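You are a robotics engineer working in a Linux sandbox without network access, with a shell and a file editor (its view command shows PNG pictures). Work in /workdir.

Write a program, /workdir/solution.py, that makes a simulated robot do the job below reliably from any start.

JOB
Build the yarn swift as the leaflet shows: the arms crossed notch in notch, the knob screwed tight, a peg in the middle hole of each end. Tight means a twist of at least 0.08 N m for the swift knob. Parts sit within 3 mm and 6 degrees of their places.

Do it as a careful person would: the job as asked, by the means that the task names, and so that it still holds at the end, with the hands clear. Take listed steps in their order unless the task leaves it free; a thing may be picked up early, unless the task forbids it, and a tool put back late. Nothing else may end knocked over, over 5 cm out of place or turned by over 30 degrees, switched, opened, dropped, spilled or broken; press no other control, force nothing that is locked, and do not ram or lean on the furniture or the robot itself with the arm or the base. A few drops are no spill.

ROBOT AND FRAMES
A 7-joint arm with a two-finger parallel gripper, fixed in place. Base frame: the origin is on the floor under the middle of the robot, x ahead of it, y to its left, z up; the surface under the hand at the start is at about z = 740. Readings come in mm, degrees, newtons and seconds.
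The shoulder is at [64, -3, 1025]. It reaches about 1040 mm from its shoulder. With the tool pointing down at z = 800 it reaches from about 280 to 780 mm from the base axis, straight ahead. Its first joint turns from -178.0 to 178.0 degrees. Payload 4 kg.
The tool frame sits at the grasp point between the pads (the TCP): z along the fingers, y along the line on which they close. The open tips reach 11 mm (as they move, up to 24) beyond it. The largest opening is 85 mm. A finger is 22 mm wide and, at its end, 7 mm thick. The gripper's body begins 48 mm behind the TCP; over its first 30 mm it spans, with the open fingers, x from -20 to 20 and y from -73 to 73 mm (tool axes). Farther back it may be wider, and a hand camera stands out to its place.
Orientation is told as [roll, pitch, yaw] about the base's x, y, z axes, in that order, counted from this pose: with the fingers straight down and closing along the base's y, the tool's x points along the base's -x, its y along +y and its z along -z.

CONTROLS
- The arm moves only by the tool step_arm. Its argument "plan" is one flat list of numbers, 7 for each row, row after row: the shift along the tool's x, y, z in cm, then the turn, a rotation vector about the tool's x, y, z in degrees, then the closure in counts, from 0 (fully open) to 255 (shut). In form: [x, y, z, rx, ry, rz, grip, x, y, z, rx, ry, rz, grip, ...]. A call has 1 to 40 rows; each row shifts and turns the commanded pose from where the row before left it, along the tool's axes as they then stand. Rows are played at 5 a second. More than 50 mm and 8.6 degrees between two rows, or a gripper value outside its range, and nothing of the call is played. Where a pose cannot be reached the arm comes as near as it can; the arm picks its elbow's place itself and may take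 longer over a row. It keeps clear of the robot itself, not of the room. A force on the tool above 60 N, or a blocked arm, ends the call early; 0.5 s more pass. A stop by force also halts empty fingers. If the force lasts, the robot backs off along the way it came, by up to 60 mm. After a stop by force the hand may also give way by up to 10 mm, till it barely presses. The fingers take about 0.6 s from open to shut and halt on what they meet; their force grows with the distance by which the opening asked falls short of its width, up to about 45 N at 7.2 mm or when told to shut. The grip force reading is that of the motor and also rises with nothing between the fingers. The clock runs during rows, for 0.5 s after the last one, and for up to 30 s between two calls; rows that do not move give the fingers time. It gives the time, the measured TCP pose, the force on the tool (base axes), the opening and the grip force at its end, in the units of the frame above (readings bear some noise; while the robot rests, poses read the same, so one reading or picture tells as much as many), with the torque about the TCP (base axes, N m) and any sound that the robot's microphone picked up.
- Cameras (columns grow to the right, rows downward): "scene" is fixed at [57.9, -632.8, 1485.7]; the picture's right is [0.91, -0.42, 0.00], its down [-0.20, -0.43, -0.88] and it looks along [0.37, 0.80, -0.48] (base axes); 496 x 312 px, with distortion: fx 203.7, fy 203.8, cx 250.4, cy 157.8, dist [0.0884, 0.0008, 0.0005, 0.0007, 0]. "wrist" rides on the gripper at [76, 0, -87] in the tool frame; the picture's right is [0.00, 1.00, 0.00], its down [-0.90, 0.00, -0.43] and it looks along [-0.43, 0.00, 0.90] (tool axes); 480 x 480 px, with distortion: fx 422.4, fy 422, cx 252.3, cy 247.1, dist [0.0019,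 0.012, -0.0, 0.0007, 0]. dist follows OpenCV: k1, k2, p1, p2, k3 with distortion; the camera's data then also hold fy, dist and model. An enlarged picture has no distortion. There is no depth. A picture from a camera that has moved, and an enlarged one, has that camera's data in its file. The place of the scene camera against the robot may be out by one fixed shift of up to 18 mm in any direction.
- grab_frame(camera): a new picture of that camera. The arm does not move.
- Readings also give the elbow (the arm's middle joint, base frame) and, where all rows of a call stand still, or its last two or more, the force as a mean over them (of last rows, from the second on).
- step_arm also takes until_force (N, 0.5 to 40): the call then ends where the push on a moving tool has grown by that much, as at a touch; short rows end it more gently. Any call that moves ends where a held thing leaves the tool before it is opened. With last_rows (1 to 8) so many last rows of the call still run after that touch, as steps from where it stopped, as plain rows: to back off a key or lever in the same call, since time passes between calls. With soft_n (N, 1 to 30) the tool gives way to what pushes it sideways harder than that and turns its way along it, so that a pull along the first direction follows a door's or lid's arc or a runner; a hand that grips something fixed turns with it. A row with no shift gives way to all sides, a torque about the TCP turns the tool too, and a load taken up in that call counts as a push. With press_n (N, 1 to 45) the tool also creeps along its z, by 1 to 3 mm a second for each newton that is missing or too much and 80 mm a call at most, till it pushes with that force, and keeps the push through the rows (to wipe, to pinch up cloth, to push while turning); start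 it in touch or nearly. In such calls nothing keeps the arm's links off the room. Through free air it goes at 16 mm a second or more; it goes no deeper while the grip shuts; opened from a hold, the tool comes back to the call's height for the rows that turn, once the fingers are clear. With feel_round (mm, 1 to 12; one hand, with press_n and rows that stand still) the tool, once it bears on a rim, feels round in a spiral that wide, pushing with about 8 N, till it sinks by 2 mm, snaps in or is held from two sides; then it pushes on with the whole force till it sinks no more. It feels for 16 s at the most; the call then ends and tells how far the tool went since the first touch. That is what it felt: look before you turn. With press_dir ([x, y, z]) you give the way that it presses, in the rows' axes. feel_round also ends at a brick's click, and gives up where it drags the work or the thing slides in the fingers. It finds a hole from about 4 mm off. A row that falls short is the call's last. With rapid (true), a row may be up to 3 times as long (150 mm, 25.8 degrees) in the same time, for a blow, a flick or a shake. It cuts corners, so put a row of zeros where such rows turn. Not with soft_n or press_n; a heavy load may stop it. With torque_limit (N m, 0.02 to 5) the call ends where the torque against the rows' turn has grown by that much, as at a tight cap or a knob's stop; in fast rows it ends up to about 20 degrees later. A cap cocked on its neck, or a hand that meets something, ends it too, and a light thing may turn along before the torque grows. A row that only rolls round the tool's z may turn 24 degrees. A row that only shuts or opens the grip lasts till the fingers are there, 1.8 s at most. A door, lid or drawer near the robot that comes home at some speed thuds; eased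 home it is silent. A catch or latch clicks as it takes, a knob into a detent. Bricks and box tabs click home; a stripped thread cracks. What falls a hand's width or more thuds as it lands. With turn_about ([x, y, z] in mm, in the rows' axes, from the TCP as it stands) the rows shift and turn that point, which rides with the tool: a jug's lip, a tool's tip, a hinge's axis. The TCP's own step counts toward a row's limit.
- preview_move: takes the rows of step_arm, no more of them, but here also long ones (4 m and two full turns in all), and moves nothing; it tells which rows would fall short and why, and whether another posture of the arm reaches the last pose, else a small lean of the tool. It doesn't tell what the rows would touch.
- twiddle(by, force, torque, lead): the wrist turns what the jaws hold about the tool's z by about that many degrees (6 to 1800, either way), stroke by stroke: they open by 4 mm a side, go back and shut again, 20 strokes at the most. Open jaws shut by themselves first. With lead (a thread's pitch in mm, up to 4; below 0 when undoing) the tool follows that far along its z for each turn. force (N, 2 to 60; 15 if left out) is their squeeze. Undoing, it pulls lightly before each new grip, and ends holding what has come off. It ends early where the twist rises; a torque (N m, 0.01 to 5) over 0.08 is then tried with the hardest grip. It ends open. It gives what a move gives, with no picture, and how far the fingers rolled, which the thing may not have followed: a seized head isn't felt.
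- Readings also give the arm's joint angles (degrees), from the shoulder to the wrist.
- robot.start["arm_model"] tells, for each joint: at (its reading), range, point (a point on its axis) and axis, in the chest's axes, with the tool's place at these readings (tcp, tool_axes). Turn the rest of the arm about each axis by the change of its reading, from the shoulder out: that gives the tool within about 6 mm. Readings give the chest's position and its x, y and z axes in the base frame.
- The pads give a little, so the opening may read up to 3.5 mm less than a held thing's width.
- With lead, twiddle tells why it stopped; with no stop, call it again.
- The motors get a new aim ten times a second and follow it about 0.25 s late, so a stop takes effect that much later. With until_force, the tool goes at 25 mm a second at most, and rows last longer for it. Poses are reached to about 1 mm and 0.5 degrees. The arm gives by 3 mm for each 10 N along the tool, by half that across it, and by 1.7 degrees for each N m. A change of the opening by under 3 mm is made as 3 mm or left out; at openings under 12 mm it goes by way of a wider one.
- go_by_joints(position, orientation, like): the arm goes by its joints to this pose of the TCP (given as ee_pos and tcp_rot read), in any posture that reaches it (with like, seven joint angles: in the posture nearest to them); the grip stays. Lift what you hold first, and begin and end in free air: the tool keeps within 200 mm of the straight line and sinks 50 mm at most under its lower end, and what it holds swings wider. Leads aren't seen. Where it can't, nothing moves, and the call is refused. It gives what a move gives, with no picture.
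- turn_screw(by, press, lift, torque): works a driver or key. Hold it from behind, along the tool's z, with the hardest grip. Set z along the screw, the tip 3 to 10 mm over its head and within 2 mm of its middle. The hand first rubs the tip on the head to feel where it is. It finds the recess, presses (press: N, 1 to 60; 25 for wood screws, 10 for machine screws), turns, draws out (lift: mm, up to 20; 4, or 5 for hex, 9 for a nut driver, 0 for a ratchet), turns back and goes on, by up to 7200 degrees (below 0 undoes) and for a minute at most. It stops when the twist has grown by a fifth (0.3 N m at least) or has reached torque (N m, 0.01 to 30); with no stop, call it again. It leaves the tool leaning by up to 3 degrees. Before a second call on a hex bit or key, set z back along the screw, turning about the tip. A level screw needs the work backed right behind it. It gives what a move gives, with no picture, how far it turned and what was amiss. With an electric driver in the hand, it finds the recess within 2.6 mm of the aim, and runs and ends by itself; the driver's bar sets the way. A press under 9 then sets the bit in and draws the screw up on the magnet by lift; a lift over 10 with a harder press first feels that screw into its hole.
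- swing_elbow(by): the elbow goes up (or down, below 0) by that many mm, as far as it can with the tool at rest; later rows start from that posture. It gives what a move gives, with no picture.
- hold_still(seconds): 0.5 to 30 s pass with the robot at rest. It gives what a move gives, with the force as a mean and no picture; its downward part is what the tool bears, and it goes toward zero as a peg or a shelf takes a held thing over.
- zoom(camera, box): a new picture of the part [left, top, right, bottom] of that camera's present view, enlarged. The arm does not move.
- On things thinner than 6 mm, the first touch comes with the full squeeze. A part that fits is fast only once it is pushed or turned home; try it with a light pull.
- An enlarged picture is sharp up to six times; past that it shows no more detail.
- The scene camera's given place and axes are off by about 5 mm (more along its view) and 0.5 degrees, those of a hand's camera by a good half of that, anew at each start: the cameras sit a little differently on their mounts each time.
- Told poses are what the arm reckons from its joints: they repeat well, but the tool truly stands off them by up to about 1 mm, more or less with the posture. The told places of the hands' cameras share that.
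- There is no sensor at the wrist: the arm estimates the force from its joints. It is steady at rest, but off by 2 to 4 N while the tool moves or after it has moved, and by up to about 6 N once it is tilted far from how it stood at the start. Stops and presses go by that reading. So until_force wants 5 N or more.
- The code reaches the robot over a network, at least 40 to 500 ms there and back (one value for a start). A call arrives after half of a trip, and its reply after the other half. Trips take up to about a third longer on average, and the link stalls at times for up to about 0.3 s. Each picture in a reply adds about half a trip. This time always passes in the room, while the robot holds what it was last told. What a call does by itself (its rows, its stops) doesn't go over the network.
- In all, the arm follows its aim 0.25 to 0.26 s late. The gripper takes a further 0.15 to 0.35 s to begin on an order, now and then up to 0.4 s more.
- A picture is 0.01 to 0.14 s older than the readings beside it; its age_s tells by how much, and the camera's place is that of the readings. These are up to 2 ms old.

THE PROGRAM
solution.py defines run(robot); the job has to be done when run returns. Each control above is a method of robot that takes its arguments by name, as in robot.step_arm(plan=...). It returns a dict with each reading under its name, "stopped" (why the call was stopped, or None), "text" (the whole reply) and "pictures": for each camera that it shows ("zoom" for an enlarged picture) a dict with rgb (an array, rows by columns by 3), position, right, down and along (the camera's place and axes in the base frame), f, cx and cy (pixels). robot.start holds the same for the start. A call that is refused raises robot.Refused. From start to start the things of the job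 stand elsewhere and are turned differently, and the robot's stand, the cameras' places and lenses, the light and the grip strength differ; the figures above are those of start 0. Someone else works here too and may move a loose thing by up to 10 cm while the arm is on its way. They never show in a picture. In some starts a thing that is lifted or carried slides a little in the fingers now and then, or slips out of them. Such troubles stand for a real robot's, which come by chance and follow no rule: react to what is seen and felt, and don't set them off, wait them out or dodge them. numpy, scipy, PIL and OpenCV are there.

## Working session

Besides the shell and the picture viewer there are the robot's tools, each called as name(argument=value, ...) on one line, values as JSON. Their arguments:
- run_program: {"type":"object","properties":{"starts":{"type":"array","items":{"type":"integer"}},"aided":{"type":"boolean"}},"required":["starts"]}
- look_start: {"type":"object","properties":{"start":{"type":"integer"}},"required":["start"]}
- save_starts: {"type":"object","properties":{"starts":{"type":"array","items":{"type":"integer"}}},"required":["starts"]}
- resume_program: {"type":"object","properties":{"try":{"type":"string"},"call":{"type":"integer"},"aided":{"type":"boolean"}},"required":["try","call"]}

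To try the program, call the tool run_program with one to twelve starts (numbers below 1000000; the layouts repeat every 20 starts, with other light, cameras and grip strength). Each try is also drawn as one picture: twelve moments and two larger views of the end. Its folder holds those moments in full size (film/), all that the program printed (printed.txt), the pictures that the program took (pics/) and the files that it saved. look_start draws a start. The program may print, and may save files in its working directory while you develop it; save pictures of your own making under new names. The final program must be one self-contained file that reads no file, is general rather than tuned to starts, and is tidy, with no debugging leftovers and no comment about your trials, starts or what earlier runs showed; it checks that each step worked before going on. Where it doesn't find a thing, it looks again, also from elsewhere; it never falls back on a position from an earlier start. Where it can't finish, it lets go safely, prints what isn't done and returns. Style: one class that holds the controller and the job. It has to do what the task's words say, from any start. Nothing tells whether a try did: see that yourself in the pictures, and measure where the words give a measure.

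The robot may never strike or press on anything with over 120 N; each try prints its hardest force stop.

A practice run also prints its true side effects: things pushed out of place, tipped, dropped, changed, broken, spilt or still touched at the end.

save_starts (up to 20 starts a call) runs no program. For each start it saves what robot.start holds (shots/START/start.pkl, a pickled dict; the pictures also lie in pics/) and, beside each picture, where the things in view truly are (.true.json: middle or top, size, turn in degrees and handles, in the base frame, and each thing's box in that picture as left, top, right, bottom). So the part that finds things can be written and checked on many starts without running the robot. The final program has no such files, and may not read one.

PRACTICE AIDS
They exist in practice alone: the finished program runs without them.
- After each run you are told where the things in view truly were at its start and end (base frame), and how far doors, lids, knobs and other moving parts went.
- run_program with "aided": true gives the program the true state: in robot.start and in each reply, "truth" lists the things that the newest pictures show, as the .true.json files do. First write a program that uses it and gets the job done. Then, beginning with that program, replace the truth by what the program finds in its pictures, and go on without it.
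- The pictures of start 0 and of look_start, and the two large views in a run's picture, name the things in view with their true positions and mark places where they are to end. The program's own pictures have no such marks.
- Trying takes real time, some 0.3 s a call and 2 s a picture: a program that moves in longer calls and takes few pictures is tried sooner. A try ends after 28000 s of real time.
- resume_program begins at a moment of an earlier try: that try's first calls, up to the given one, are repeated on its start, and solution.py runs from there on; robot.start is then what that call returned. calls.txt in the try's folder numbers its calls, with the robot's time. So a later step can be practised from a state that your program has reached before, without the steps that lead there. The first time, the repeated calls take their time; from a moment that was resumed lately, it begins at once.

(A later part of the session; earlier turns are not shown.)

```bash
cd /workdir; sed -n 1,430p src/d_job.py
```

```text
# ---------------------------------------------------------------- ways to hold and to lay parts

def arm_grasps(pose):
    """Tool poses across an arm, each with a cost: best beside its notch, with the camera over the bore."""
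    square = min(pose[:3, 1], pose[:3, 2], key=lambda axis: abs(axis[2]))
    acrosses = [square] + [unit(np.cross(Z, pose[:3, 0]))] * int(abs(square[2]) > 0.2)
    depths = (17, 23) if abs(pose[2, 2]) > 0.9 else (25,)
    holds = [(32, 0), (50, 0), (40, 20), (70, 0), (45, -20)] + [(offset, 0) for offset in (100, 135, 165, 188, -188)]
    for (rank, ((offset, lean), across, depth)), side in product(enumerate(product(holds, acrosses, depths)), (1, -1)):
        x = side * pose[:3, 0]
        z = np.cross(x, across) * -np.sign(np.cross(x, across)[2])
        y = np.cross(z, x)
        cost = 2 * rank + 12 * (depth != depths[0])
        yield cost, pose_of(pose[:3, 3] - offset * x - depth * z, turn(y * lean) @ np.c_[x, y, z])


def turned_grasps(kind, pose):
    """Tool poses that close squarely on a turned part's axis, each with a cost. Rolled round it, they reach farther."""
    axis, standing = pose[:3, 2], abs(pose[2, 2]) > 0.95
    yaws = range(0, 360, 15) if standing else (heading(axis), heading(-axis))
    rolls = (0,) if standing else (0, 9, -9, 16, -16)
    if axis[2] > 0.95:
        offset, heights = (0, 0, 0), GRIP_HEIGHTS[kind][:1]
        leans = (15, 20, 25, 30, 10, 45, 0) if kind == "peg" else (0, 20, 35)
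    else:
        offset, heights, leans = (4, 0, -17), GRIP_HEIGHTS[kind], (-28, -15, 0, -40, 15, 30, 50)
    for (rank, (roll, height, lean)), yaw in product(enumerate(product(rolls, heights, leans)), yaws):
        axes = tool_axes(yaw, lean)
        axes = turn(axis * roll) @ swing(axes[:, 1], axes[:, 1] - axes[:, 1] @ axis * axis) @ axes
        yield 2 * rank, pose_of(place(pose, Z * height) + axes @ offset, axes)


def balanced(pose, tool):
    """Whether a grasp is near enough to a part's middle to lift it; farther out, an arm twists out of the fingers."""
    return norm((tool - pose)[:2, 3]) < 88


def section_of(pose):
    """The width and the height of an arm as it lies."""
    return (ARM_WIDTH, ARM_HEIGHT) if abs(pose[2, 2]) > 0.7 else (ARM_HEIGHT, ARM_WIDTH)


def tipping(pose, way, offset, yaw):
    """Tool poses that tilt a lying arm onto its long edge, those that then hook it over, and its pose after that."""
    (width, height), axis = section_of(pose), np.cross(Z, way)
    edge = pose[:3, 3] + way * width / 2 - Z * height / 2
    fingertip = pose_of(edge + offset * axis - way * width + Z * (height - TIPPING_BITE))
    grip = pose_of(fingertip[:3, 3] + way * width / 2 + Z * fingertip_reach(width), tool_axes(heading(axis) + yaw))
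    tilting = [orbited(grip, edge, angle, axis) for angle in np.linspace(0, TIPPING_TILT, 8)]
    arc = [orbited(fingertip, edge, angle, axis)[:3, 3]
           for angle in np.linspace(TIPPING_TILT, heading((height, width)) + 15, 8)]
    hooking = [shifted(tilting[-1], point - arc[0] + way * TIPPING_SLACK / 2) for point in arc]
    hooking += [hooking[-1] @ pose_of(-back * Z) for back in (10, 20, 30)]
    return tilting, hooking, orbited(pose, edge, 90, axis)


def spun(pose, axis, step=15):
    return [nudged(pose, np.r_[0, 0, 0, axis * angle]) for angle in range(0, 360, step)]


def orbited(pose, centre, angle, axis=Z):
    """The pose turned about a line through a point."""
    return pose_of(centre, turn(axis * angle)) @ pose_of(-centre) @ pose


def onto_axis(pose, target):
    """A turned part's pose moved by the least turn onto that of a target."""
    return pose_of(target[:3, 3], swing(pose[:3, 2], target[:3, 2]) @ pose[:3, :3])


class SwiftBuilder:
    """Drives the robot and builds the swift. A RuntimeError is a mishap to look into and then try again."""

    def __init__(self, robot):
        self.robot = robot
        self.links = links_of(robot.start)
        self.parts = {}
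        self.held = self.handled = self.in_hand = self.board = self.block = None
        self.floor = TABLE + BOARD_THICKNESS
        self.asked = WIDE_OPEN
        self.calibrated = self.surveyed = self.tight = self.heard_fall = False
        self.note(robot.start)
        self.mount = told_mount(robot.start["pictures"]["wrist"], self.tool)
        self.hints = self.glance(robot.start["pictures"]["scene"])

    # ------------------------------------------------------------ moving

    def note(self, reply):
        """Take in the readings of a call, and tell why it stopped."""
        axes = Rotation.from_euler("xyz", reply["tcp_rot"], degrees=True).as_matrix() @ tool_axes(0)
        self.tool, self.force, self.opening = pose_of(reply["ee_pos"], axes), reply["ft_force"], reply["grip_width"]
        self.aim = self.tool
        self.heard_fall |= "thud" in str(reply.get("heard"))
        if self.held:
            self.parts[self.held] = self.tool @ self.in_hand
            if self.opening < 8:
                name, self.held = self.held, None
                raise RuntimeError(f"the {name} slipped out of the fingers")
        return reply.get("stopped")

    def follow(self, poses, gain=0.4, **options):
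        """Play the steps between these poses, and come to rest.

        The joints stick and slip, so only part of the error that is left goes into the start of the next move.
        """
        closure = max(0, round(255 * (1 - self.asked / WIDE_OPEN)))
        rows, reached = [], poses[0]
        for pose in poses[1:] + poses[-1:]:
            step = inv(reached) @ pose
            shift, rotation = step[:3, 3].round(1), turn_of(step[:3, :3]).round(2)
            rows.append([*shift / 10, *rotation, closure])
            reached = reached @ pose_of(shift, turn(rotation))
        for first in range(0, len(rows), 40):
            stopped = self.note(self.robot.step_arm(plan=np.ravel(rows[first:first + 40]).tolist(), **options))
            if stopped:
                return stopped
        if "press_n" not in options and (gap_between(self.tool, reached) < (3, 2)).all():
            self.aim = nudged(reached, gain * (len(poses) > 1) * difference(self.tool, reached))
        return None

    def move(self, goal, step=20, **options):
        return self.follow(line(self.aim, goal, step), **options)

    def rise(self, height, step=20):
        self.move(raised(self.aim, height), step)

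    def set_opening(self, opening):
        if opening != self.asked:
            self.asked = opening
            self.follow([self.aim])

    def settle(self, goal, rises=(), again=3):
        """Come down on a pose by way of these heights over it, and land anew while the hand ends beside it."""
        for rise in (*rises, 0):
            self.move(raised(goal, rise), 8)
        for _ in range(again):
            if (np.abs(difference(self.tool, goal)) < (0.35, 0.35, 0.5, 0.35, 0.35, 0.35)).all():
                break
            self.follow(line(self.aim, raised(goal, 2.5), 8) + line(raised(goal, 2.5), goal, 8))

    def feel_to(self, goal, step=5, limit=8):
        """Move gently to a pose; False where something is in the way."""
        before, last = self.force, self.tool
        for attempt in range(6):
            if not self.move(goal, step, until_force=limit):
                return gap_between(self.tool, goal)[0] < 4
            if norm(np.subtract(self.force, before)) > limit or attempt and gap_between(self.tool, last)[0] < 1:
                break
            last = self.tool
        return gap_between(self.tool, goal)[0] < 1

    def route(self, start, goal):
        """The lowest clear way: straight up, across, and straight down."""
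        step = 16 if self.held else 30
        lowest = min(start[2, 3], goal[2, 3])
        for height, long_way in product(np.arange(lowest, max(lowest + 1, TABLE + 360), 12), (False, True)):
            above = [raised(pose, max(0, height - pose[2, 3])) for pose in (start, goal)]
            legs = line(start, above[0], step), line(*above, step, long_way), line(above[1], goal, step)
            poses = sum(legs, [])
            if passable(self.links, poses) and all(self.free(pose) for pose in legs[1][:1] + legs[1][::-1]):
                return poses
        return None

    def travel(self, goal):
        poses = self.route(self.aim, goal)
        if not poses:
            legs = [self.route(self.aim, self.hub()), self.route(self.hub(), goal)]
            if not all(legs):
                raise RuntimeError("there is no clear way")
            poses = legs[0] + legs[1]
        stopped = self.follow(poses)
        if stopped or (gap_between(self.tool, goal) > (6, 3)).any():
            raise RuntimeError(f"the hand did not arrive: {stopped or 'out of reach'}")

    def hub(self):
        """A high pose in the middle of the work, with room to turn."""
        outward = unit(((self.hints[0] if self.board is None else self.board[:3, 3]) - self.links.shoulder) * FLAT)
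        return pose_of(self.links.shoulder * FLAT + 470 * outward + Z * (TABLE + 330), tool_axes(heading(-outward), 15))

    def unwind(self):
        """Rise, and go by the joints to the hub with the elbow straight up."""
        self.rise(max(0, TABLE + 240 - self.tool[2, 3]))
        goal = self.hub()
        angles = Rotation.from_matrix(goal[:3, :3] @ tool_axes(0)).as_euler("xyz", degrees=True)
        try:
            self.note(self.robot.go_by_joints(position=goal[:3, 3].tolist(), orientation=angles.tolist(),
                                              like=posture(self.links, goal).tolist()))
        except self.robot.Refused:
            self.move(goal)

    # ------------------------------------------------------------ room to move

    def ground(self, points, margin=4):
        """The height of the table, the board or the pegs' block under points, or within a margin round them."""
        if self.board is None:
            return np.full(np.shape(points)[:-1], self.floor)
        local = place(inv(self.board), points)[..., :2]
        heights = np.where(((local > BOARD_EDGES[0] - margin) & (local < BOARD_EDGES[1] + margin)).all(axis=-1), self.floor, TABLE)
        if self.block is not None:
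            heights = heights + BLOCK_HEIGHT * (np.abs(local - self.block) < (BLOCK_SIZE + margin) / 2).all(axis=-1)
        return heights

    def behind(self, points):
        """How far points lie behind the foot, towards the leaflet."""
        return (points - self.board[:3, 3]) @ self.board[:3, 1]

    def leaflet(self):
        """How far behind the foot the leaflet stands at the least; it is beyond any peg that has rolled up to it."""
        ends = [place(self.parts[name], Z * height) for name in PEGS if name in self.parts for height in (0, PEG_LENGTH)]
        return max([LEAFLET_DISTANCES[0]] + [self.behind(end) + 6 for end in ends])

    def handy(self, point):
        """Whether a hand that points straight down reaches a point with ease."""
        return norm((point - self.links.shoulder) * FLAT) < self.links.lengths[:2].sum() - 45

    def room(self, tool, opening, skip=None, load=None):
        """How far the hand, with a part in it, is from the other parts and the leaflet, and how high over the ground."""
        boxes = hand_boxes(opening)
        corners = place(tool, box_corners(boxes))
        if load is not None:
            corners = np.r_[corners, place(tool @ load, SURFACES[kind_of(skip)])]
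        gaps = [100.0]
        if self.board is not None:
            gaps.append((self.leaflet() + LEAFLET_SLOPE * (corners[:, 2] - TABLE) - self.behind(corners)).min())
        for kind, pose in self.others(skip):
            points = place(pose, SURFACES[kind])
            points = points[points[:, 2] > corners[:, 2].min() - 40]
            gaps.append(box_distance(boxes, place(inv(tool), points)).min(initial=100))
            if load is not None:
                gaps.append(distance(kind_of(skip), place(inv(tool @ load), points)).min(initial=100))
        return min(gaps), (corners[:, 2] - self.ground(corners)).min()

    def free(self, tool):
        """Whether the hand as it is may pass through this pose."""
        gap, height = self.room(tool, self.opening, self.held, self.in_hand if self.held else None)
        return gap > 12 and height > 25

    def accessible(self, tool, opening, margin, skip=None):
        """Whether the open hand can come straight down to this pose."""
        rooms = (self.room(raised(tool, rise), opening, skip) for rise in (0, 20, 45, HOVER))
        return (np.isfinite(strain(self.links, raised(tool, HOVER)))
                and all(gap > margin and height > 1.5 for gap, height in rooms))

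    # ------------------------------------------------------------ seeing

    def others(self, name):
        return [(kind_of(other), pose) for other, pose in self.parts.items() if other != name]

    def look(self, point=None, width=None):
        """A picture from the wrist; with a width, an enlarged one of so many mm round a point."""
        if width is None:
            picture = self.robot.grab_frame(camera="wrist")["pictures"]["wrist"]
        else:
            whole = make_view(self.robot.start["pictures"]["wrist"], self.tool, self.opening, self.mount)
            picture = self.robot.zoom(camera="wrist", box=box_round(whole, point, width))["pictures"]["zoom"]
        return make_view(picture, self.tool, self.opening, self.mount)

    def viewpoint(self, target, span, aside=0, lean=25):
        """A pose that has a point in the middle of the picture, as near to the wish as the arm and the room allow."""
        outward = heading(self.links.shoulder - target)
        changes = product((0, 25, -25, 50, -50, 80, -80, 120, -120), (0, 12, -12, 24, -25, 36), (0, 60, 120))
        for more_aside, more_lean, farther in sorted(changes, key=lambda change: np.abs(change) @ (1, 2, 1)):
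            axes = tool_axes(outward + aside + more_aside, lean + more_lean)
            sight = axes @ self.mount[:3, 2]
            tool = pose_of(target - (span + farther) * sight - axes @ self.mount[:3, 3], axes)
            if np.isfinite(strain(self.links, tool)) and (np.array(self.room(tool, self.opening)) > (25, 50)).all():
                return tool
        return None

    def looks(self, *wishes, width=None):
        """Pictures from those of the wished viewpoints that can be reached."""
        for target, *wish in wishes:
            tool = self.viewpoint(target, *wish)
            if tool is None:
                continue
            try:
                self.travel(tool)
            except RuntimeError:
                self.unwind()
            else:
                yield self.look(target, width)

    def refit(self, name, views, spread, reach, guesses=()):
        """Correct a part's pose from pictures, trying other guesses too; False where they do not show it."""
        found = max((fit(views, kind_of(name), guess, spread, reach, self.others(name))
                     for guess in (self.parts[name], *guesses)), key=lambda found: found.score * (found.amount > 12))
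        if found.score > GOOD_FIT and found.amount > 12:
            self.parts[name] = found.pose
            return True
        return False

    def still_there(self, name, view):
        """Follow small moves of a part that rests on something, and make sure which way an arm's notch looks."""
        flipped = lookalikes("arm", self.parts[name], 180)[1:] if name in ARMS else ()
        return self.refit(name, [view], (3, 3, 0.3, 0.2, 0.2, 2), 4, flipped)

    def check_hold(self, views):
        """Measure how the held part sits in the fingers, where it may have slid or swung."""
        def best(slides, spread, reach):
            guesses = [self.tool @ pose_of((x, 0, z), turn(Y * angle)) @ self.in_hand for angle, (x, z) in slides]
            fits = [fit(views, kind_of(self.held), guess, spread, reach, self.others(self.held), self.tool)
                    for guess in guesses]
            return max((found for found in fits if found.amount >= 0.5 * fits[0].amount),
                       key=lambda found: found.score + 0.03 * (found is fits[0]))

        found = best(product((0, 4, -4), [(0, 0)]), (1.5, 0.5, 1.5, 0.6, 2, 0.6), 2.5)
        if found.score < GOOD_FIT + 0.1:
            slid = best(product((0, 8, -8, 18, -18), ((0, 0), (-4, 8), (8, 0), (-8, 0))), (6, 0.6, 6, 0.6, 8, 0.6), 6)
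            found = max(found, slid, key=lambda found: found.score)
        if found.score < GOOD_FIT - 0.1:
            raise RuntimeError(f"the {self.held} does not show in the fingers as it should")
        self.parts[self.held], self.in_hand = found.pose, inv(self.tool) @ found.pose

    # ------------------------------------------------------------ finding

    def glance(self, picture):
        """Where to look first: the places within reach where the scene camera shows the foot's colour, then below."""
        view = make_view(picture, self.tool, self.opening, told_mount(picture, self.tool))
        points = find_blobs(view, "foot", self.floor, 65, 0.08) + [self.tool[:3, 3] * FLAT + Z * self.floor]
        return [point for point in points[:-1] if 300 < norm((point - self.links.shoulder) * FLAT) < 800] + points[-1:]

    def guesses(self, kind, view, point, turns, height=0):
        """Poses, in these turns and at a height over the ground, of a part whose middle shows at a point."""
        sight = (point - view.camera[:3, 3]) / (point[2] - view.camera[2, 3])
        poses = [resting(kind, axes, point * FLAT + Z * (self.ground(point) + height)) for axes in turns]
        return [shifted(pose, sight * FLAT * (place(pose, MIDDLES[kind])[2] - point[2])) for pose in poses]

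    def sightings(self, name, view):
        """For each thing in a picture that may be this part, the poses that it may have."""
        kind, others = kind_of(name), self.others(name)
        if kind == "foot":
            return [[pose_of(point * FLAT + Z * self.floor + shift) for shift in (*ring(6) * 28, *ring(3) * 8)]
                    for point in find_blobs(view, kind, self.floor + 10, 65, 0.08)]
        if kind == "knob":
            turns = [np.eye(3), turn(X * 180)] + [turn(Z * angle) @ turn(Y * 90) for angle in range(0, 360, 45)]
            lying = [self.guesses(kind, view, point, turns)
                     for point in find_blobs(view, kind, self.floor + 15, 15, 0.15, others)]
            return lying + ([[raised(self.seat(name), rise) for rise in (0, 6, 12)]] if self.cross() else [])
        if kind == "peg":
            turns = [turn(Z * way) @ turn(Y * tilt) for way, tilt in product((0, 180), (90, 65, 115))]
            lying = [self.guesses(kind, view, middle, turn(Z * angle) @ turns)
                     + self.guesses(kind, view, middle, turn(Z * angle) @ turns[::3], WASHER_TOP + ARM_HEIGHT)
                     for middle, angle in find_bars(view, kind, self.floor + 9, PEG_LENGTH - 10, 16, 0.08, others)]
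            heads = find_heads([view], *field_of(view, self.floor + PEG_LENGTH))
            holes = [[self.hole(arm, end)] for arm, end in HOLES if self.seated(arm)]
            return lying + [[pose_of(head - Z * PEG_LENGTH)] for head in heads] + holes
        turns = [turn(X * roll) for roll in (0, 180, 90, 35, -35)]
        lying = [[pose for along in (0, 25, -25, 50, -50, 75, -75)
                  for pose in self.guesses(kind, view, middle + along * direction(angle), turn(Z * angle) @ turns)]
                 for middle, angle in find_bars(view, kind, self.floor + 15, ARM_LENGTH, ARM_WIDTH, 0.08, others)]
        return lying + ([spun(self.seat("lower arm"), Z, 6)[:30]] if self.surveyed and "foot" in self.parts else [])

    def vacant(self, name, pose):
        """Whether a part may be in this pose: before the leaflet, and not where one of its kind is known to be."""
        kind = kind_of(name)
        middle = place(pose, MIDDLES[kind])
        if self.calibrated and self.behind(middle) > LEAFLET_DISTANCES[1]:
            return False
        return all(norm(middle - place(other, MIDDLES[kind])) > 12 or kind == "arm" and abs(pose[:3, 0] @ other[:3, 0]) < 0.9
                   for other_kind, other in self.others(name) if other_kind == kind)

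    def unrest(self, name, pose):
        """How far a part in this pose would hang in the air or lie sunk in the bench."""
        points = place(pose, SURFACES[kind_of(name)])
        gaps = [gap_of(*other, kind_of(name), pose) for other in self.others(name)]
        sunk = np.minimum(self.ground(points, -4), self.floor) - points[:, 2]
        return max(min([(points[:, 2] - self.ground(points)).min()] + gaps), sunk.max())

    def rough_fits(self, name, views, guesses, reach=14):
        """Fits from each guess, the best first. More outline counts for more; in two views a part must rest on something."""
        kind = kind_of(name)
        spread = (15, 15, 3, 1, 1, 0.01) if kind == "foot" else (15, 15, 6, 8, 8, 12)
        fits = [fit(views, kind, guess, spread, 8 if kind == "knob" else reach, self.others(name)) for guess in guesses]
        fits = [found for found in fits if found.amount > 20 and self.vacant(name, found.pose)]
        for found in fits:
            found.score += 0.06 * np.log(found.amount / max(other.amount for other in fits))
            if len(views) > 1:
                found.score -= np.clip(0.03 * (self.unrest(name, found.pose) - 2), 0, 0.2)
        return sorted(fits, key=lambda found: -found.score)

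    def lay(self, name, views):
        """Take a part that nearly lies level on the ground as lying exactly so, where the pictures agree."""
        kind, pose = kind_of(name), self.parts[name]
        self.parts[name] = levelled(kind, pose, self.ground(place(pose, MIDDLES[kind])))
        near = (gap_between(self.parts[name], pose) < ((8, 12) if kind == "knob" else (3, 2))).all()
        if not (near and self.refit(name, views, (3, 3, 0.05, 0.05, 0.05, 2), 3)):
            self.parts[name] = pose

    def confirm(self, name, guesses):
        """Look closely, from two sides once the camera is calibrated, and take the guess that fits best."""
        kind = kind_of(name)
        middle = place(guesses[0], MIDDLES[kind])
        far = norm((middle - self.links.shoulder) * FLAT) > 0.65 * self.links.lengths[:2].sum()
        wishes = [(middle, 320, 0, 25), (middle, 320, 30, 50) if far else (middle, 320, 60, 0)]
        views = list(self.looks(*wishes[:1 + self.calibrated], width={"knob": 110, "peg": 170}.get(kind)))
        fits = self.rough_fits(name, views, guesses)
        if fits:
            fits += self.rough_fits(name, views, lookalikes(kind, fits[0].pose, 30))
        if kind == "peg" and len(views) > 1 and all(found.score < SURE_FIT for found in fits):
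            fits += self.rough_fits(name, views, [find_tumbled_peg(views, middle, self.others(name))], 2)
        best = max(fits, key=lambda found: found.score, default=None)
        if best is None or best.score < GOOD_FIT + 0.06 * (kind == "peg"):
            return False
        self.parts[name] = best.pose
        self.lay(name, views)
        return True

    def sweep(self, near=None):
        """Pictures of the whole bench, beginning near a point: from above, then from the side."""
        if self.board is None:
            ahead = heading(self.hints[0] - self.links.shoulder)
            targets = self.hints + [self.links.shoulder * FLAT + 560 * direction(ahead + aside) + Z * self.floor
                                    for aside in (25, -25, 50, -50)]
        else:
            targets = list(place(self.board, [(x, y, 0) for y in (-70, 90) for x in (0, 170, -170, 330, -330)]))
        if near is not None:
            targets = [near * FLAT + Z * self.floor] + sorted(targets, key=lambda target: norm(target - near))
        for span, aside, lean in ((460, 0, 25), (340, 80, 5)):
            yield from self.looks(*[(target, span, aside, lean) for target in targets])

    def find(self, name, near=None):
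        """Find a part near a point or where it last was, or else anywhere on the bench."""
        kind, last = kind_of(name), self.parts.pop(name, None)
        likely, tried = [], []
        if last is not None:
            near = place(last, MIDDLES[kind])
            likely = [[last], [levelled(kind, pose, self.ground(near)) for pose in lookalikes(kind, last)]]
        for view in self.sweep(near):
```

```bash
cd /workdir; sed -n 430,850p src/d_job.py
```

```text
        for view in self.sweep(near):
            groups = [self.rough_fits(name, [view], guesses) for guesses in self.sightings(name, view) + likely]
            for fits in sorted(filter(None, groups), key=lambda fits: -fits[0].score):
                spot, score = place(fits[0].pose, MIDDLES[kind]) * FLAT, fits[0].score
                if score > max([FAIR_FIT] + [old + 0.05 for other, old in tried if norm(other - spot) < 40]):
                    if self.confirm(name, [found.pose for found in fits[:10]]):
                        return
                    tried.append((spot, score))
        raise LookupError(f"the {name} is nowhere to be seen")

    def seek(self, name):
        """Find a part that is not needed just now."""
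        try:
            self.find(name)
        except LookupError as trouble:
            print(f"Going on, though {trouble}.")

    def sort_arms(self):
        """The arms are alike: the lower one is that whose notch looks up, else the topmost, else the foremost."""
        def rank(pose):
            return round(tilt_of(pose) / 90), self.behind(pose[:3, 3]) - 30 * pose[2, 3]

        if set(ARMS) <= self.parts.keys():
            self.parts.update(zip(ARMS, sorted((self.parts[name] for name in ARMS), key=rank)))

    def find_pegs(self):
        """Find the pegs that stand in their block, and the board's direction from their pattern."""
        for view in self.sweep(place(self.board, X * BOARD_EDGES[0, 0] * 0.8)):
            for centre in find_blobs(view, "peg", self.floor + BLOCK_HEIGHT, 60, 0.1, self.others(None)):
                top = centre * FLAT + Z * (self.floor + 1 + PEG_LENGTH)
                views = list(self.looks((top, 190, 0, 25), (top, 190, 70, 15)))
                fits = [fit(views, "peg", pose_of(head - Z * PEG_LENGTH), (3, 3, 0.3, 0.1, 0.1, 0.01), 3)
                        for head in find_heads(views, top, 200)] if views else []
                fits = sorted((found for found in fits if found.score > GOOD_FIT), key=lambda found: -found.score)
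                if len(fits) >= 3:
                    self.parts.update(zip(PEGS, [found.pose for found in fits]))
                    places = [found.pose[:3, 3] for found in fits[:4]]
                    errors = [wrap(4 * (heading(b - a) - heading(self.board[:3, 0]))) / 4
                              for a, b in combinations(places, 2) if np.abs(norm(b - a) - PEG_SPACINGS).min() < 3]
                    self.board = nudged(self.board, np.r_[0, 0, 0, Z * np.median(errors or [0])])
                    local = place(inv(self.board), places)[:, :2]
                    self.block = (local.min(axis=0) + local.max(axis=0)) / 2
                    return
        raise LookupError("the pegs are nowhere to be seen")

    def calibrate_camera(self):
        """Find how the camera sits on the hand, from the foot and the arms seen in several turns of it."""
        target = (self.parts["foot"][:3, 3] + self.parts["upper arm"][:3, 3]) / 2
        views = list(self.looks((target, 330, 0, 25), (target, 290, 80, 0), (target, 230, 0, 12), (target, 290, -80, 0)))
        for reach in (8, 3, 2):
            sightings = []
            for name in ("foot", *ARMS):
                kind = kind_of(name)
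                self.parts[name] = levelled(kind, self.parts[name], self.floor)
                spread = (reach, reach, 0.5, 0.05, 0.05, 2 if name in ARMS else 0.01)
                fits = [fit([view], kind, self.parts[name], spread, reach, self.others(name)) for view in views]
                sightings += [(name, self.parts[name], found.matches[0]) for found in fits if found.score > FAIR_FIT]
            if len(sightings) < 6:
                raise RuntimeError("too little was seen to calibrate the camera")
            self.mount, self.floor = calibrate(sightings, self.mount, self.floor)
            for view in views:
                view.camera = view.tool @ self.mount
            for name in ("foot", *ARMS):
                kind = kind_of(name)
                self.parts[name], *others = [levelled(kind, pose, self.floor) for pose in lookalikes(kind, self.parts[name])]
                self.refit(name, views, (4, 4, 0.02, 0.02, 0.02, 1 if name in ARMS else 0.01), max(reach, 5), others)
        self.calibrated = True

    def survey(self):
        """Find all the parts and calibrate the camera."""
        self.parts.clear()
        self.find("foot")
        foot = self.parts["foot"][:3, 3] * FLAT + Z * self.floor
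        self.board = pose_of(foot, turn(Z * (heading(foot - self.links.shoulder) - 90)))
        for name in ARMS:
            self.find(name, place(self.board, -70 * Y))
        self.calibrate_camera()
        self.sort_arms()
        along = self.parts["upper arm"][:3, 0]
        self.board = pose_of(self.parts["foot"][:3, 3] * FLAT + Z * self.floor,
                             turn(Z * heading(along * np.sign(along @ self.board[:3, 0]))))
        self.find_pegs()
        self.find("knob", place(self.board, X * BOARD_EDGES[1, 0] * 0.75))
        self.surveyed = True
        for name in PEGS:
            if name not in self.parts:
                self.seek(name)

    def look_round(self):
        """Check that every part is where it is thought to be; find those that are not, and one whose handling failed."""
        def in_place(name):
            spread = (1.5, 1.5, 0.3, 0.3, 0.3, 0.3)
            fits = [fit([view], kind_of(name), self.parts[name], spread, 3, self.others(name)) for view in views]
            return name != self.handled and sum(found.amount * (found.score - GOOD_FIT) for found in fits) > 0

        def on_stud():
            return [arm for arm in ARMS if self.seated(arm) and any(
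                self.track_cross(arm, views, 8, turns) is not None for turns in ((0, 3, -3), range(-42, 43, 4)))]

        self.set_opening(WIDE_OPEN)
        self.heard_fall = False
        views = list(self.looks(*[(place(self.board, (x, 0, 40)), 370) for x in (0, -170, 170)]))
        stack, foot, arms = self.cross() + ["knob"] * self.tight, self.parts["foot"], on_stud()
        if not self.refit("foot", views[:1], (3, 3, 0.02, 0.02, 0.02, 0.01), 5) and not arms:
            self.find("foot")
        shift = (self.parts["foot"] - foot)[:3, 3] * FLAT
        self.parts.update({name: shifted(self.parts[name], shift) for name in stack})
        sure = ["foot"] + ["knob", *ARMS] * self.tight + [arm for arm in on_stud() if arm != self.handled]
        astray = {name: self.parts[name] for name in self.parts if name not in sure and not in_place(name)}
        self.parts = {name: pose for name, pose in self.parts.items() if name not in astray}
        for name in sorted(astray, key=lambda name: name in PEGS):
            self.parts[name] = astray[name]
            self.seek(name)
        self.handled = None
        self.sort_arms()

    # ------------------------------------------------------------ handling

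    def supposing(self, parts):
        """A copy to plan with, which takes the parts to be elsewhere."""
        twin = copy(self)
        twin.parts = parts
        return twin

    def top_side(self, name):
        """The direction of that side of a part which belongs on top."""
        return self.parts[name][:3, 2] * (-1 if name == "upper arm" else 1)

    def grasps(self, name):
        """The grasps that the arm can reach, the easiest first, raised till the fingertips clear the ground.

        The tips must still reach under the widest part of a lying peg, or they squeeze it out.
        """
        kind, pose = kind_of(name), self.parts[name]
        tips = box_corners(hand_boxes(18 if kind == "peg" else 26)[[0, 4]])
        bottom = place(pose, SURFACES[kind])[:, 2].min()
        ranked = []
        for cost, tool in arm_grasps(pose) if kind == "arm" else turned_grasps(kind, pose):
            corners, up = place(tool, tips), Z - tool[2, 1] * tool[:3, 1]
            tool = shifted(tool, up / up[2] * max(0, (np.maximum(self.ground(corners), bottom) + 2.5 - corners[:, 2]).max()))
            lowest = place(tool, [(x, 0, fingertip_reach(0)) for x in (-11, 11)])[:, 2].min()
            if kind != "peg" or abs(pose[2, 2]) > 0.2 or lowest < place(pose, MIDDLES[kind])[2] - 1.2:
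                ranked.append((cost + strain(self.links, tool), tool))
        return [tool for cost, tool in sorted(ranked, key=lambda entry: entry[0]) if np.isfinite(cost)]

    def delivery(self, name, tool, goals, margins=(8, 3)):
        """Of a part's goals, the one that is easiest to reach when it is held from this pose of the tool."""
        ends = [goal @ inv(self.parts[name]) @ tool for goal in goals]
        costs = [strain(self.links, end) if end[2, 2] < 0.05 and end[2, 0] > -0.7 else np.inf for end in ends]
        for margin, index in product(margins, np.argsort(costs)):
            end = ends[index]
            if np.isfinite(costs[index]) and self.accessible(end, OPENINGS[kind_of(name)], margin, name):
                # A hand that lies nearly level may meet a limit of the wrist on its way down.
                if end[2, 2] < -0.6 or passable(self.links, line(end, raised(end, self.hub()[2, 3] - end[2, 3]), 16)):
                    return goals[index]
        return None

    def plan(self, name, goals):
        """A grasp and an opening with which a part can be taken to one of its goals, which depend on the grasp."""
        kind = kind_of(name)
        fits = (OPENINGS[kind], 7), (OPENINGS[kind], 3), (TIGHT_OPENINGS[kind], 1)
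        for (opening, margin), tool in product(fits, self.grasps(name)):
            if (self.accessible(tool, opening, margin)
                    and self.delivery(name, tool, goals(name, tool), [max(margin, 3)]) is not None):
                gaps = [self.room(raised(tool, rise), opening, name, inv(tool) @ self.parts[name])[0]
                        for rise in (0, 15, 30, 45)]
                if min(gaps) > min(gaps[0], 0) - 3:
                    return tool, opening
        return None

    def approach(self, name, tool, opening):
        """Come down round a part, following small moves of it; False where it is not as it was thought to be."""
        def goal():
            return self.parts[name] @ inv(in_hand)

        def seen():
            return self.still_there(name, self.look()) and gap_between(goal(), tool)[1] < 20

        in_hand, self.handled = inv(tool) @ self.parts[name], name
        self.set_opening(opening)
        self.travel(raised(tool, HOVER))
        if seen():
            if opening < OPENINGS[kind_of(name)]:
                self.settle(raised(goal(), 32))
            if self.feel_to(raised(goal(), 6)) and seen():
                self.settle(goal(), (3,))
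                return True
        return False

    def grasp(self, name, goals):
        """Shut the fingers on a part, following it if it is moved meanwhile; False where no grasp will do."""
        for _ in range(5):
            plan, before = self.plan(name, goals), self.parts[name]
            if plan is None:
                return False
            tool, opening = plan
            if self.approach(name, tool, opening):
                self.set_opening(0)
                if self.opening > 12:
                    self.held, self.in_hand = name, inv(self.tool) @ self.parts[name]
                    return True
                self.set_opening(opening)
            self.rise(tool[2, 3] + HOVER - self.tool[2, 3])
            if gap_between(self.parts[name], before)[1] < 90:
                self.set_opening(WIDE_OPEN)
                self.find(name)
        raise RuntimeError(f"the {name} could not be gripped")

    def lift(self):
        name, start = self.held, self.aim
        self.feel_to(raised(start, 25), limit=10)
        if self.tool[2, 3] < start[2, 3] + 16:
            self.move(start, 5)
            self.release()
            raise RuntimeError(f"the {name} is caught")
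        self.check_hold([self.look()])

    def release(self, back=0):
        """Ease the squeeze, open the fingers little by little, draw them back and up, and look."""
        name, self.held = self.held, None
        for opening in (self.opening - 1.5, self.opening + 2.5, OPENINGS[kind_of(name)]):
            self.set_opening(opening)
        if back:
            self.move(self.aim @ pose_of(-back * Z), 8)
        self.rise(HOVER - back)
        return self.look()

    def free_spots(self, name, axes):
        """Poses for a part on the board, in easy reach and clear of the other parts and of the cross to be."""
        kind = kind_of(name)
        spots = product((0, 50, -30), (-115, -145, -170, -183)) if kind == "arm" else product((105, -105, 150, -150), (-70, 75))
        poses = [resting(kind, axes, spot) for spot in place(self.board, [(x, y, 0.3) for x, y in spots]) if self.handy(spot)]
        return [pose for pose in poses if all(gap_of(kind, pose, *other) > 20 for other in self.others(name))]

    def parkings(self, name, tool):
        """Goals on the board that bring a part the right way up, or from which it can be brought so."""
        kind, pose, top = kind_of(name), self.parts[name], self.top_side(name)
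        wrong = angle_between(top, Z)
        if kind != "arm":
            axes = (turn(tool[:3, 1] * 90) if kind == "knob" and wrong > 125 else swing(top, Z)) @ pose[:3, :3]
            spots = [orbited(spot, place(spot, MIDDLES[kind]), angle)
                     for spot in self.free_spots(name, axes) for angle in range(0, 360, 30)]
            if kind == "knob" or wrong < (100 if self.handy(place(pose, MIDDLES[kind])) else 45):
                return spots
            # A peg that is far off or head down is first laid flat, with the hand above it.
            level = min((swing(top, np.cross(way, tool[:3, 1])) for way in (Z, -Z)), key=lambda axes: axes[2] @ tool[:3, 2])
            return spots + [spot for angle in range(0, 360, 60)
                            for spot in self.free_spots(name, turn(Z * angle) @ level @ pose[:3, :3])]
        if not balanced(pose, tool):
            return []
        level = turn(Z * -self.skew(name)) @ levelled(kind, pose, 0)[:3, :3]
        spots = [spot for spot in self.free_spots(name, level) + self.free_spots(name, turn(Z * 180) @ level)
                 if self.held or (gap_between(spot, pose) > (10, 5)).any()]
        return [spot for spot in spots if wrong < 45 or self.supposing({**self.parts, name: spot}).way_to_tip(name)]

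    def put_down(self):
        """Set the held part down on a free spot of the board."""
        name = self.held
        goal = self.delivery(name, self.tool, self.parkings(name, self.tool))
        if goal is None:
            raise RuntimeError(f"there is no place for the {name}")
        self.travel(raised(goal @ inv(self.in_hand), 35))
        self.check_hold([self.look()])
        goal = onto_axis(self.parts[name], goal) @ inv(self.in_hand)
        if self.feel_to(raised(goal, 3), 3, 6):
            self.settle(goal, again=1)
        view = self.release(30)
        if self.refit(name, [view], (3, 3, 1, 2, 2, 2), 4) and angle_between(self.top_side(name), Z) < 5:
            self.lay(name, [view])
        else:
            self.find(name)

    def park(self, name):
        """Move a part to a free spot; False where no grasp will do."""
        if not self.grasp(name, self.parkings):
            return False
        self.lift()
        self.put_down()
        return True

    def way_to_tip(self, name):
        """How an arm that lies level but wrong side up can be rolled a quarter turn; None where it cannot."""
        pose, top = self.parts[name], self.top_side(name)
        if name not in ARMS or top[2] > 0.7 or (gap_between(pose, levelled("arm", pose, self.floor)) > 2).any():
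            return None
        across, width = unit(np.cross(Z, pose[:3, 0])), section_of(pose)[0]
        for way, offset, yaw in product((across, -across), (32, -32, 60, -60), (0, 180)):
            tilting, hooking, end = tipping(pose, way, offset, yaw)
            path = tilting + hooking
            if (top @ way < 0.5 and np.isfinite([strain(self.links, tool) for tool in path]).all()
                    and passable(self.links, path) and self.accessible(path[0], width + 14, 3)
                    and min(self.room(tool, width + TIPPING_SLACK, name)[0] for tool in path) > 2
                    and all(gap_of("arm", end, *other) > 5 for other in self.others(name))
                    and (self.ground(place(end, SURFACES["arm"])) == self.floor).all()):
                return way, offset, yaw
        return None

    def tip(self, name):
        """Try to roll an arm a quarter turn towards the right way up; False where there is no way to."""
        choice = self.way_to_tip(name)
        if choice is None:
            return False
        grip, width = tipping(self.parts[name], *choice)[0][0], section_of(self.parts[name])[0]
        guesses = []
        if self.approach(name, grip, width + 14):
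            across = unit(np.cross(Z, self.parts[name][:3, 0]))
            tilting, hooking, end = tipping(self.parts[name], across * np.sign(across @ choice[0]), *choice[1:])
            self.set_opening(0)
            stopped = self.follow([self.aim] + tilting, until_force=15)
            self.set_opening(width + TIPPING_SLACK)
            if not stopped:
                self.follow([self.aim] + hooking, until_force=15)
            guesses = [end]
        self.move(raised(grip, HOVER))
        self.set_opening(OPENINGS["arm"])
        if not self.refit(name, [self.look()], (3, 3, 0.05, 0.05, 0.05, 2), 5, guesses):
            self.find(name)
        return True

    def way_to_roll(self, name):
        """Where the shut fingertips begin and end as they roll a lying peg towards the lane; None where they cannot."""
        pose = self.parts[name]
        across = np.cross(Z, pose[:3, 2])
        across, behind = across * np.sign(across @ self.board[:3, 1]), self.behind(place(pose, MIDDLES["peg"]))
        stroke = np.clip(LANE - behind, -ROLLING_STROKE, ROLLING_STROKE)
        if name not in PEGS or behind < BOARD_EDGES[1, 1] or abs(stroke) < 3 or across @ self.board[:3, 1] < 0.7:
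            return None
        for lean, height in product((22, 30), (54, 40, 68)):
            axes = tool_axes(heading(-across), lean)
            start = pose_of(place(pose, Z * height) - axes @ (stroke / 2, 0, fingertip_reach(0) + PEG_RADIUS), axes)
            end = shifted(start, stroke * (across + axes[:, 0]))
            if all(self.accessible(tool, 0, 0, name) for tool in (start, end)) and passable(self.links, [start, end]):
                return start, end
        return None

    def roll_peg(self, name):
        """Roll a peg a little way from the leaflet or the board's edge; False where there is no way to."""
        stroke, before = self.way_to_roll(name), self.parts[name]
        if stroke is None:
            return False
        if self.approach(name, raised(stroke[0], 1), 0):
            start, end = (raised(tool, -ROLLING_PRESS) for tool in self.way_to_roll(name) or stroke)
            self.follow([self.aim] + line(start, end, 3), until_force=20)
            self.parts[name] = shifted(before, (self.tool - start)[:3, 3] * FLAT / 2)
        self.move(self.aim @ pose_of(-10 * Z), 5)
        self.rise(HOVER)
        self.set_opening(OPENINGS["peg"])
        if not self.still_there(name, self.look()):
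            self.find(name)
        return True

    def drag(self, name, way):
        """Pull an arm along the board by any part of it that the fingers can get at; False where there is none."""
        if not self.grasp(name, lambda *_: [shifted(self.parts[name], SLIDE * way)]):
            return False
        self.feel_to(shifted(self.aim, SLIDE * way + Z), limit=12)
        self.release()
        self.look_round()
        return True

    def shove(self, name, way):
        """Push a part along with the shut fingertips; False where there is no room for that."""
        kind, pose = kind_of(name), self.parts[name]
        points = place(pose, SURFACES[kind])
        rear = points[points @ way < (points @ way).min() + 2].mean(axis=0)
        for yaw, lean in product((0, 180), (0, 20, -20)):
            axes = tool_axes(heading(way) + yaw, lean)
            start = pose_of(rear - 19 * way - fingertip_reach(0) * axes[:, 2] + Z * abs(lean) / 8, axes)
            path = line(start, shifted(start, (SLIDE + 8) * way), 10)
            rooms = np.array([self.room(tool, 0, name) for tool in path])
            if self.accessible(start, 0, 1.5) and passable(self.links, path) and rooms.min() > 1.5:
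                break
        else:
            return False
        self.handled = name
        self.set_opening(0)
        self.travel(raised(start, HOVER))
        self.settle(raised(start, 25), again=1)
        if self.feel_to(start):
            self.feel_to(path[-1], limit=12)
            self.move(shifted(self.aim, -5 * way), 5)
        self.rise(HOVER)
        self.set_opening(WIDE_OPEN)
        self.parts[name] = shifted(pose, way * max(0, way @ (self.tool - start)[:3, 3] - 3))
        self.look_round()
        return True

    def clear_ways(self, name):
        """The directions in which a part can be pushed without running into anything or off the board."""
        kind, pose = kind_of(name), self.parts[name]
        along = pose[:3, 0 if kind == "arm" else 2]
        ways = [direction(heading(along) + angle) for angle in range(0, 360, 45)]

        def room(part):
            points = place(part, SURFACES[kind])
            gaps = [gap_of(kind, part, *other) for other in self.others(name)]
            inside = -box_distance(np.c_[BOARD_EDGES, [-500, 500]][None], place(inv(self.board), points)).max()
            return np.minimum([min(gaps), inside, (points[:, 2] - self.ground(points)).min()], 1)

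        return [way for way in ways if all((room(shifted(pose, step * way)) > room(pose) - 2.5).all()
                                           for step in np.linspace(0, SLIDE, 5))]

    def elbow_room(self, name):
        """The most room that the hand has at any grasp by which a part can be lifted."""
        return max((min(self.room(raised(tool, rise), OPENINGS[kind_of(name)], name)[0] for rise in (0, 20, 45))
                    for tool in self.grasps(name) if balanced(self.parts[name], tool)), default=-100)

    def uncover(self, name):
        """Make room for the hand at a part: set a loose part aside, turn the cross, or slide a part along."""
        def within_reach(parts):
            twin = self.supposing(parts)
            return twin.way_to_roll(name) or twin.plan(name, twin.parkings)

        fixed = [name, "foot", *self.cross()] + ["knob"] * self.tight
        gaps = {other: gap_of(kind_of(name), self.parts[name], kind_of(other), pose)
                for other, pose in self.parts.items() if other not in fixed}
        for other, gap in gaps.items():
            if gap < 100 and within_reach({key: self.parts[key] for key in self.parts if key != other}):
                if self.park(other):
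                    return
        for angle in (20, -20, 32, -32, 45, -45) if self.cross() else ():
```

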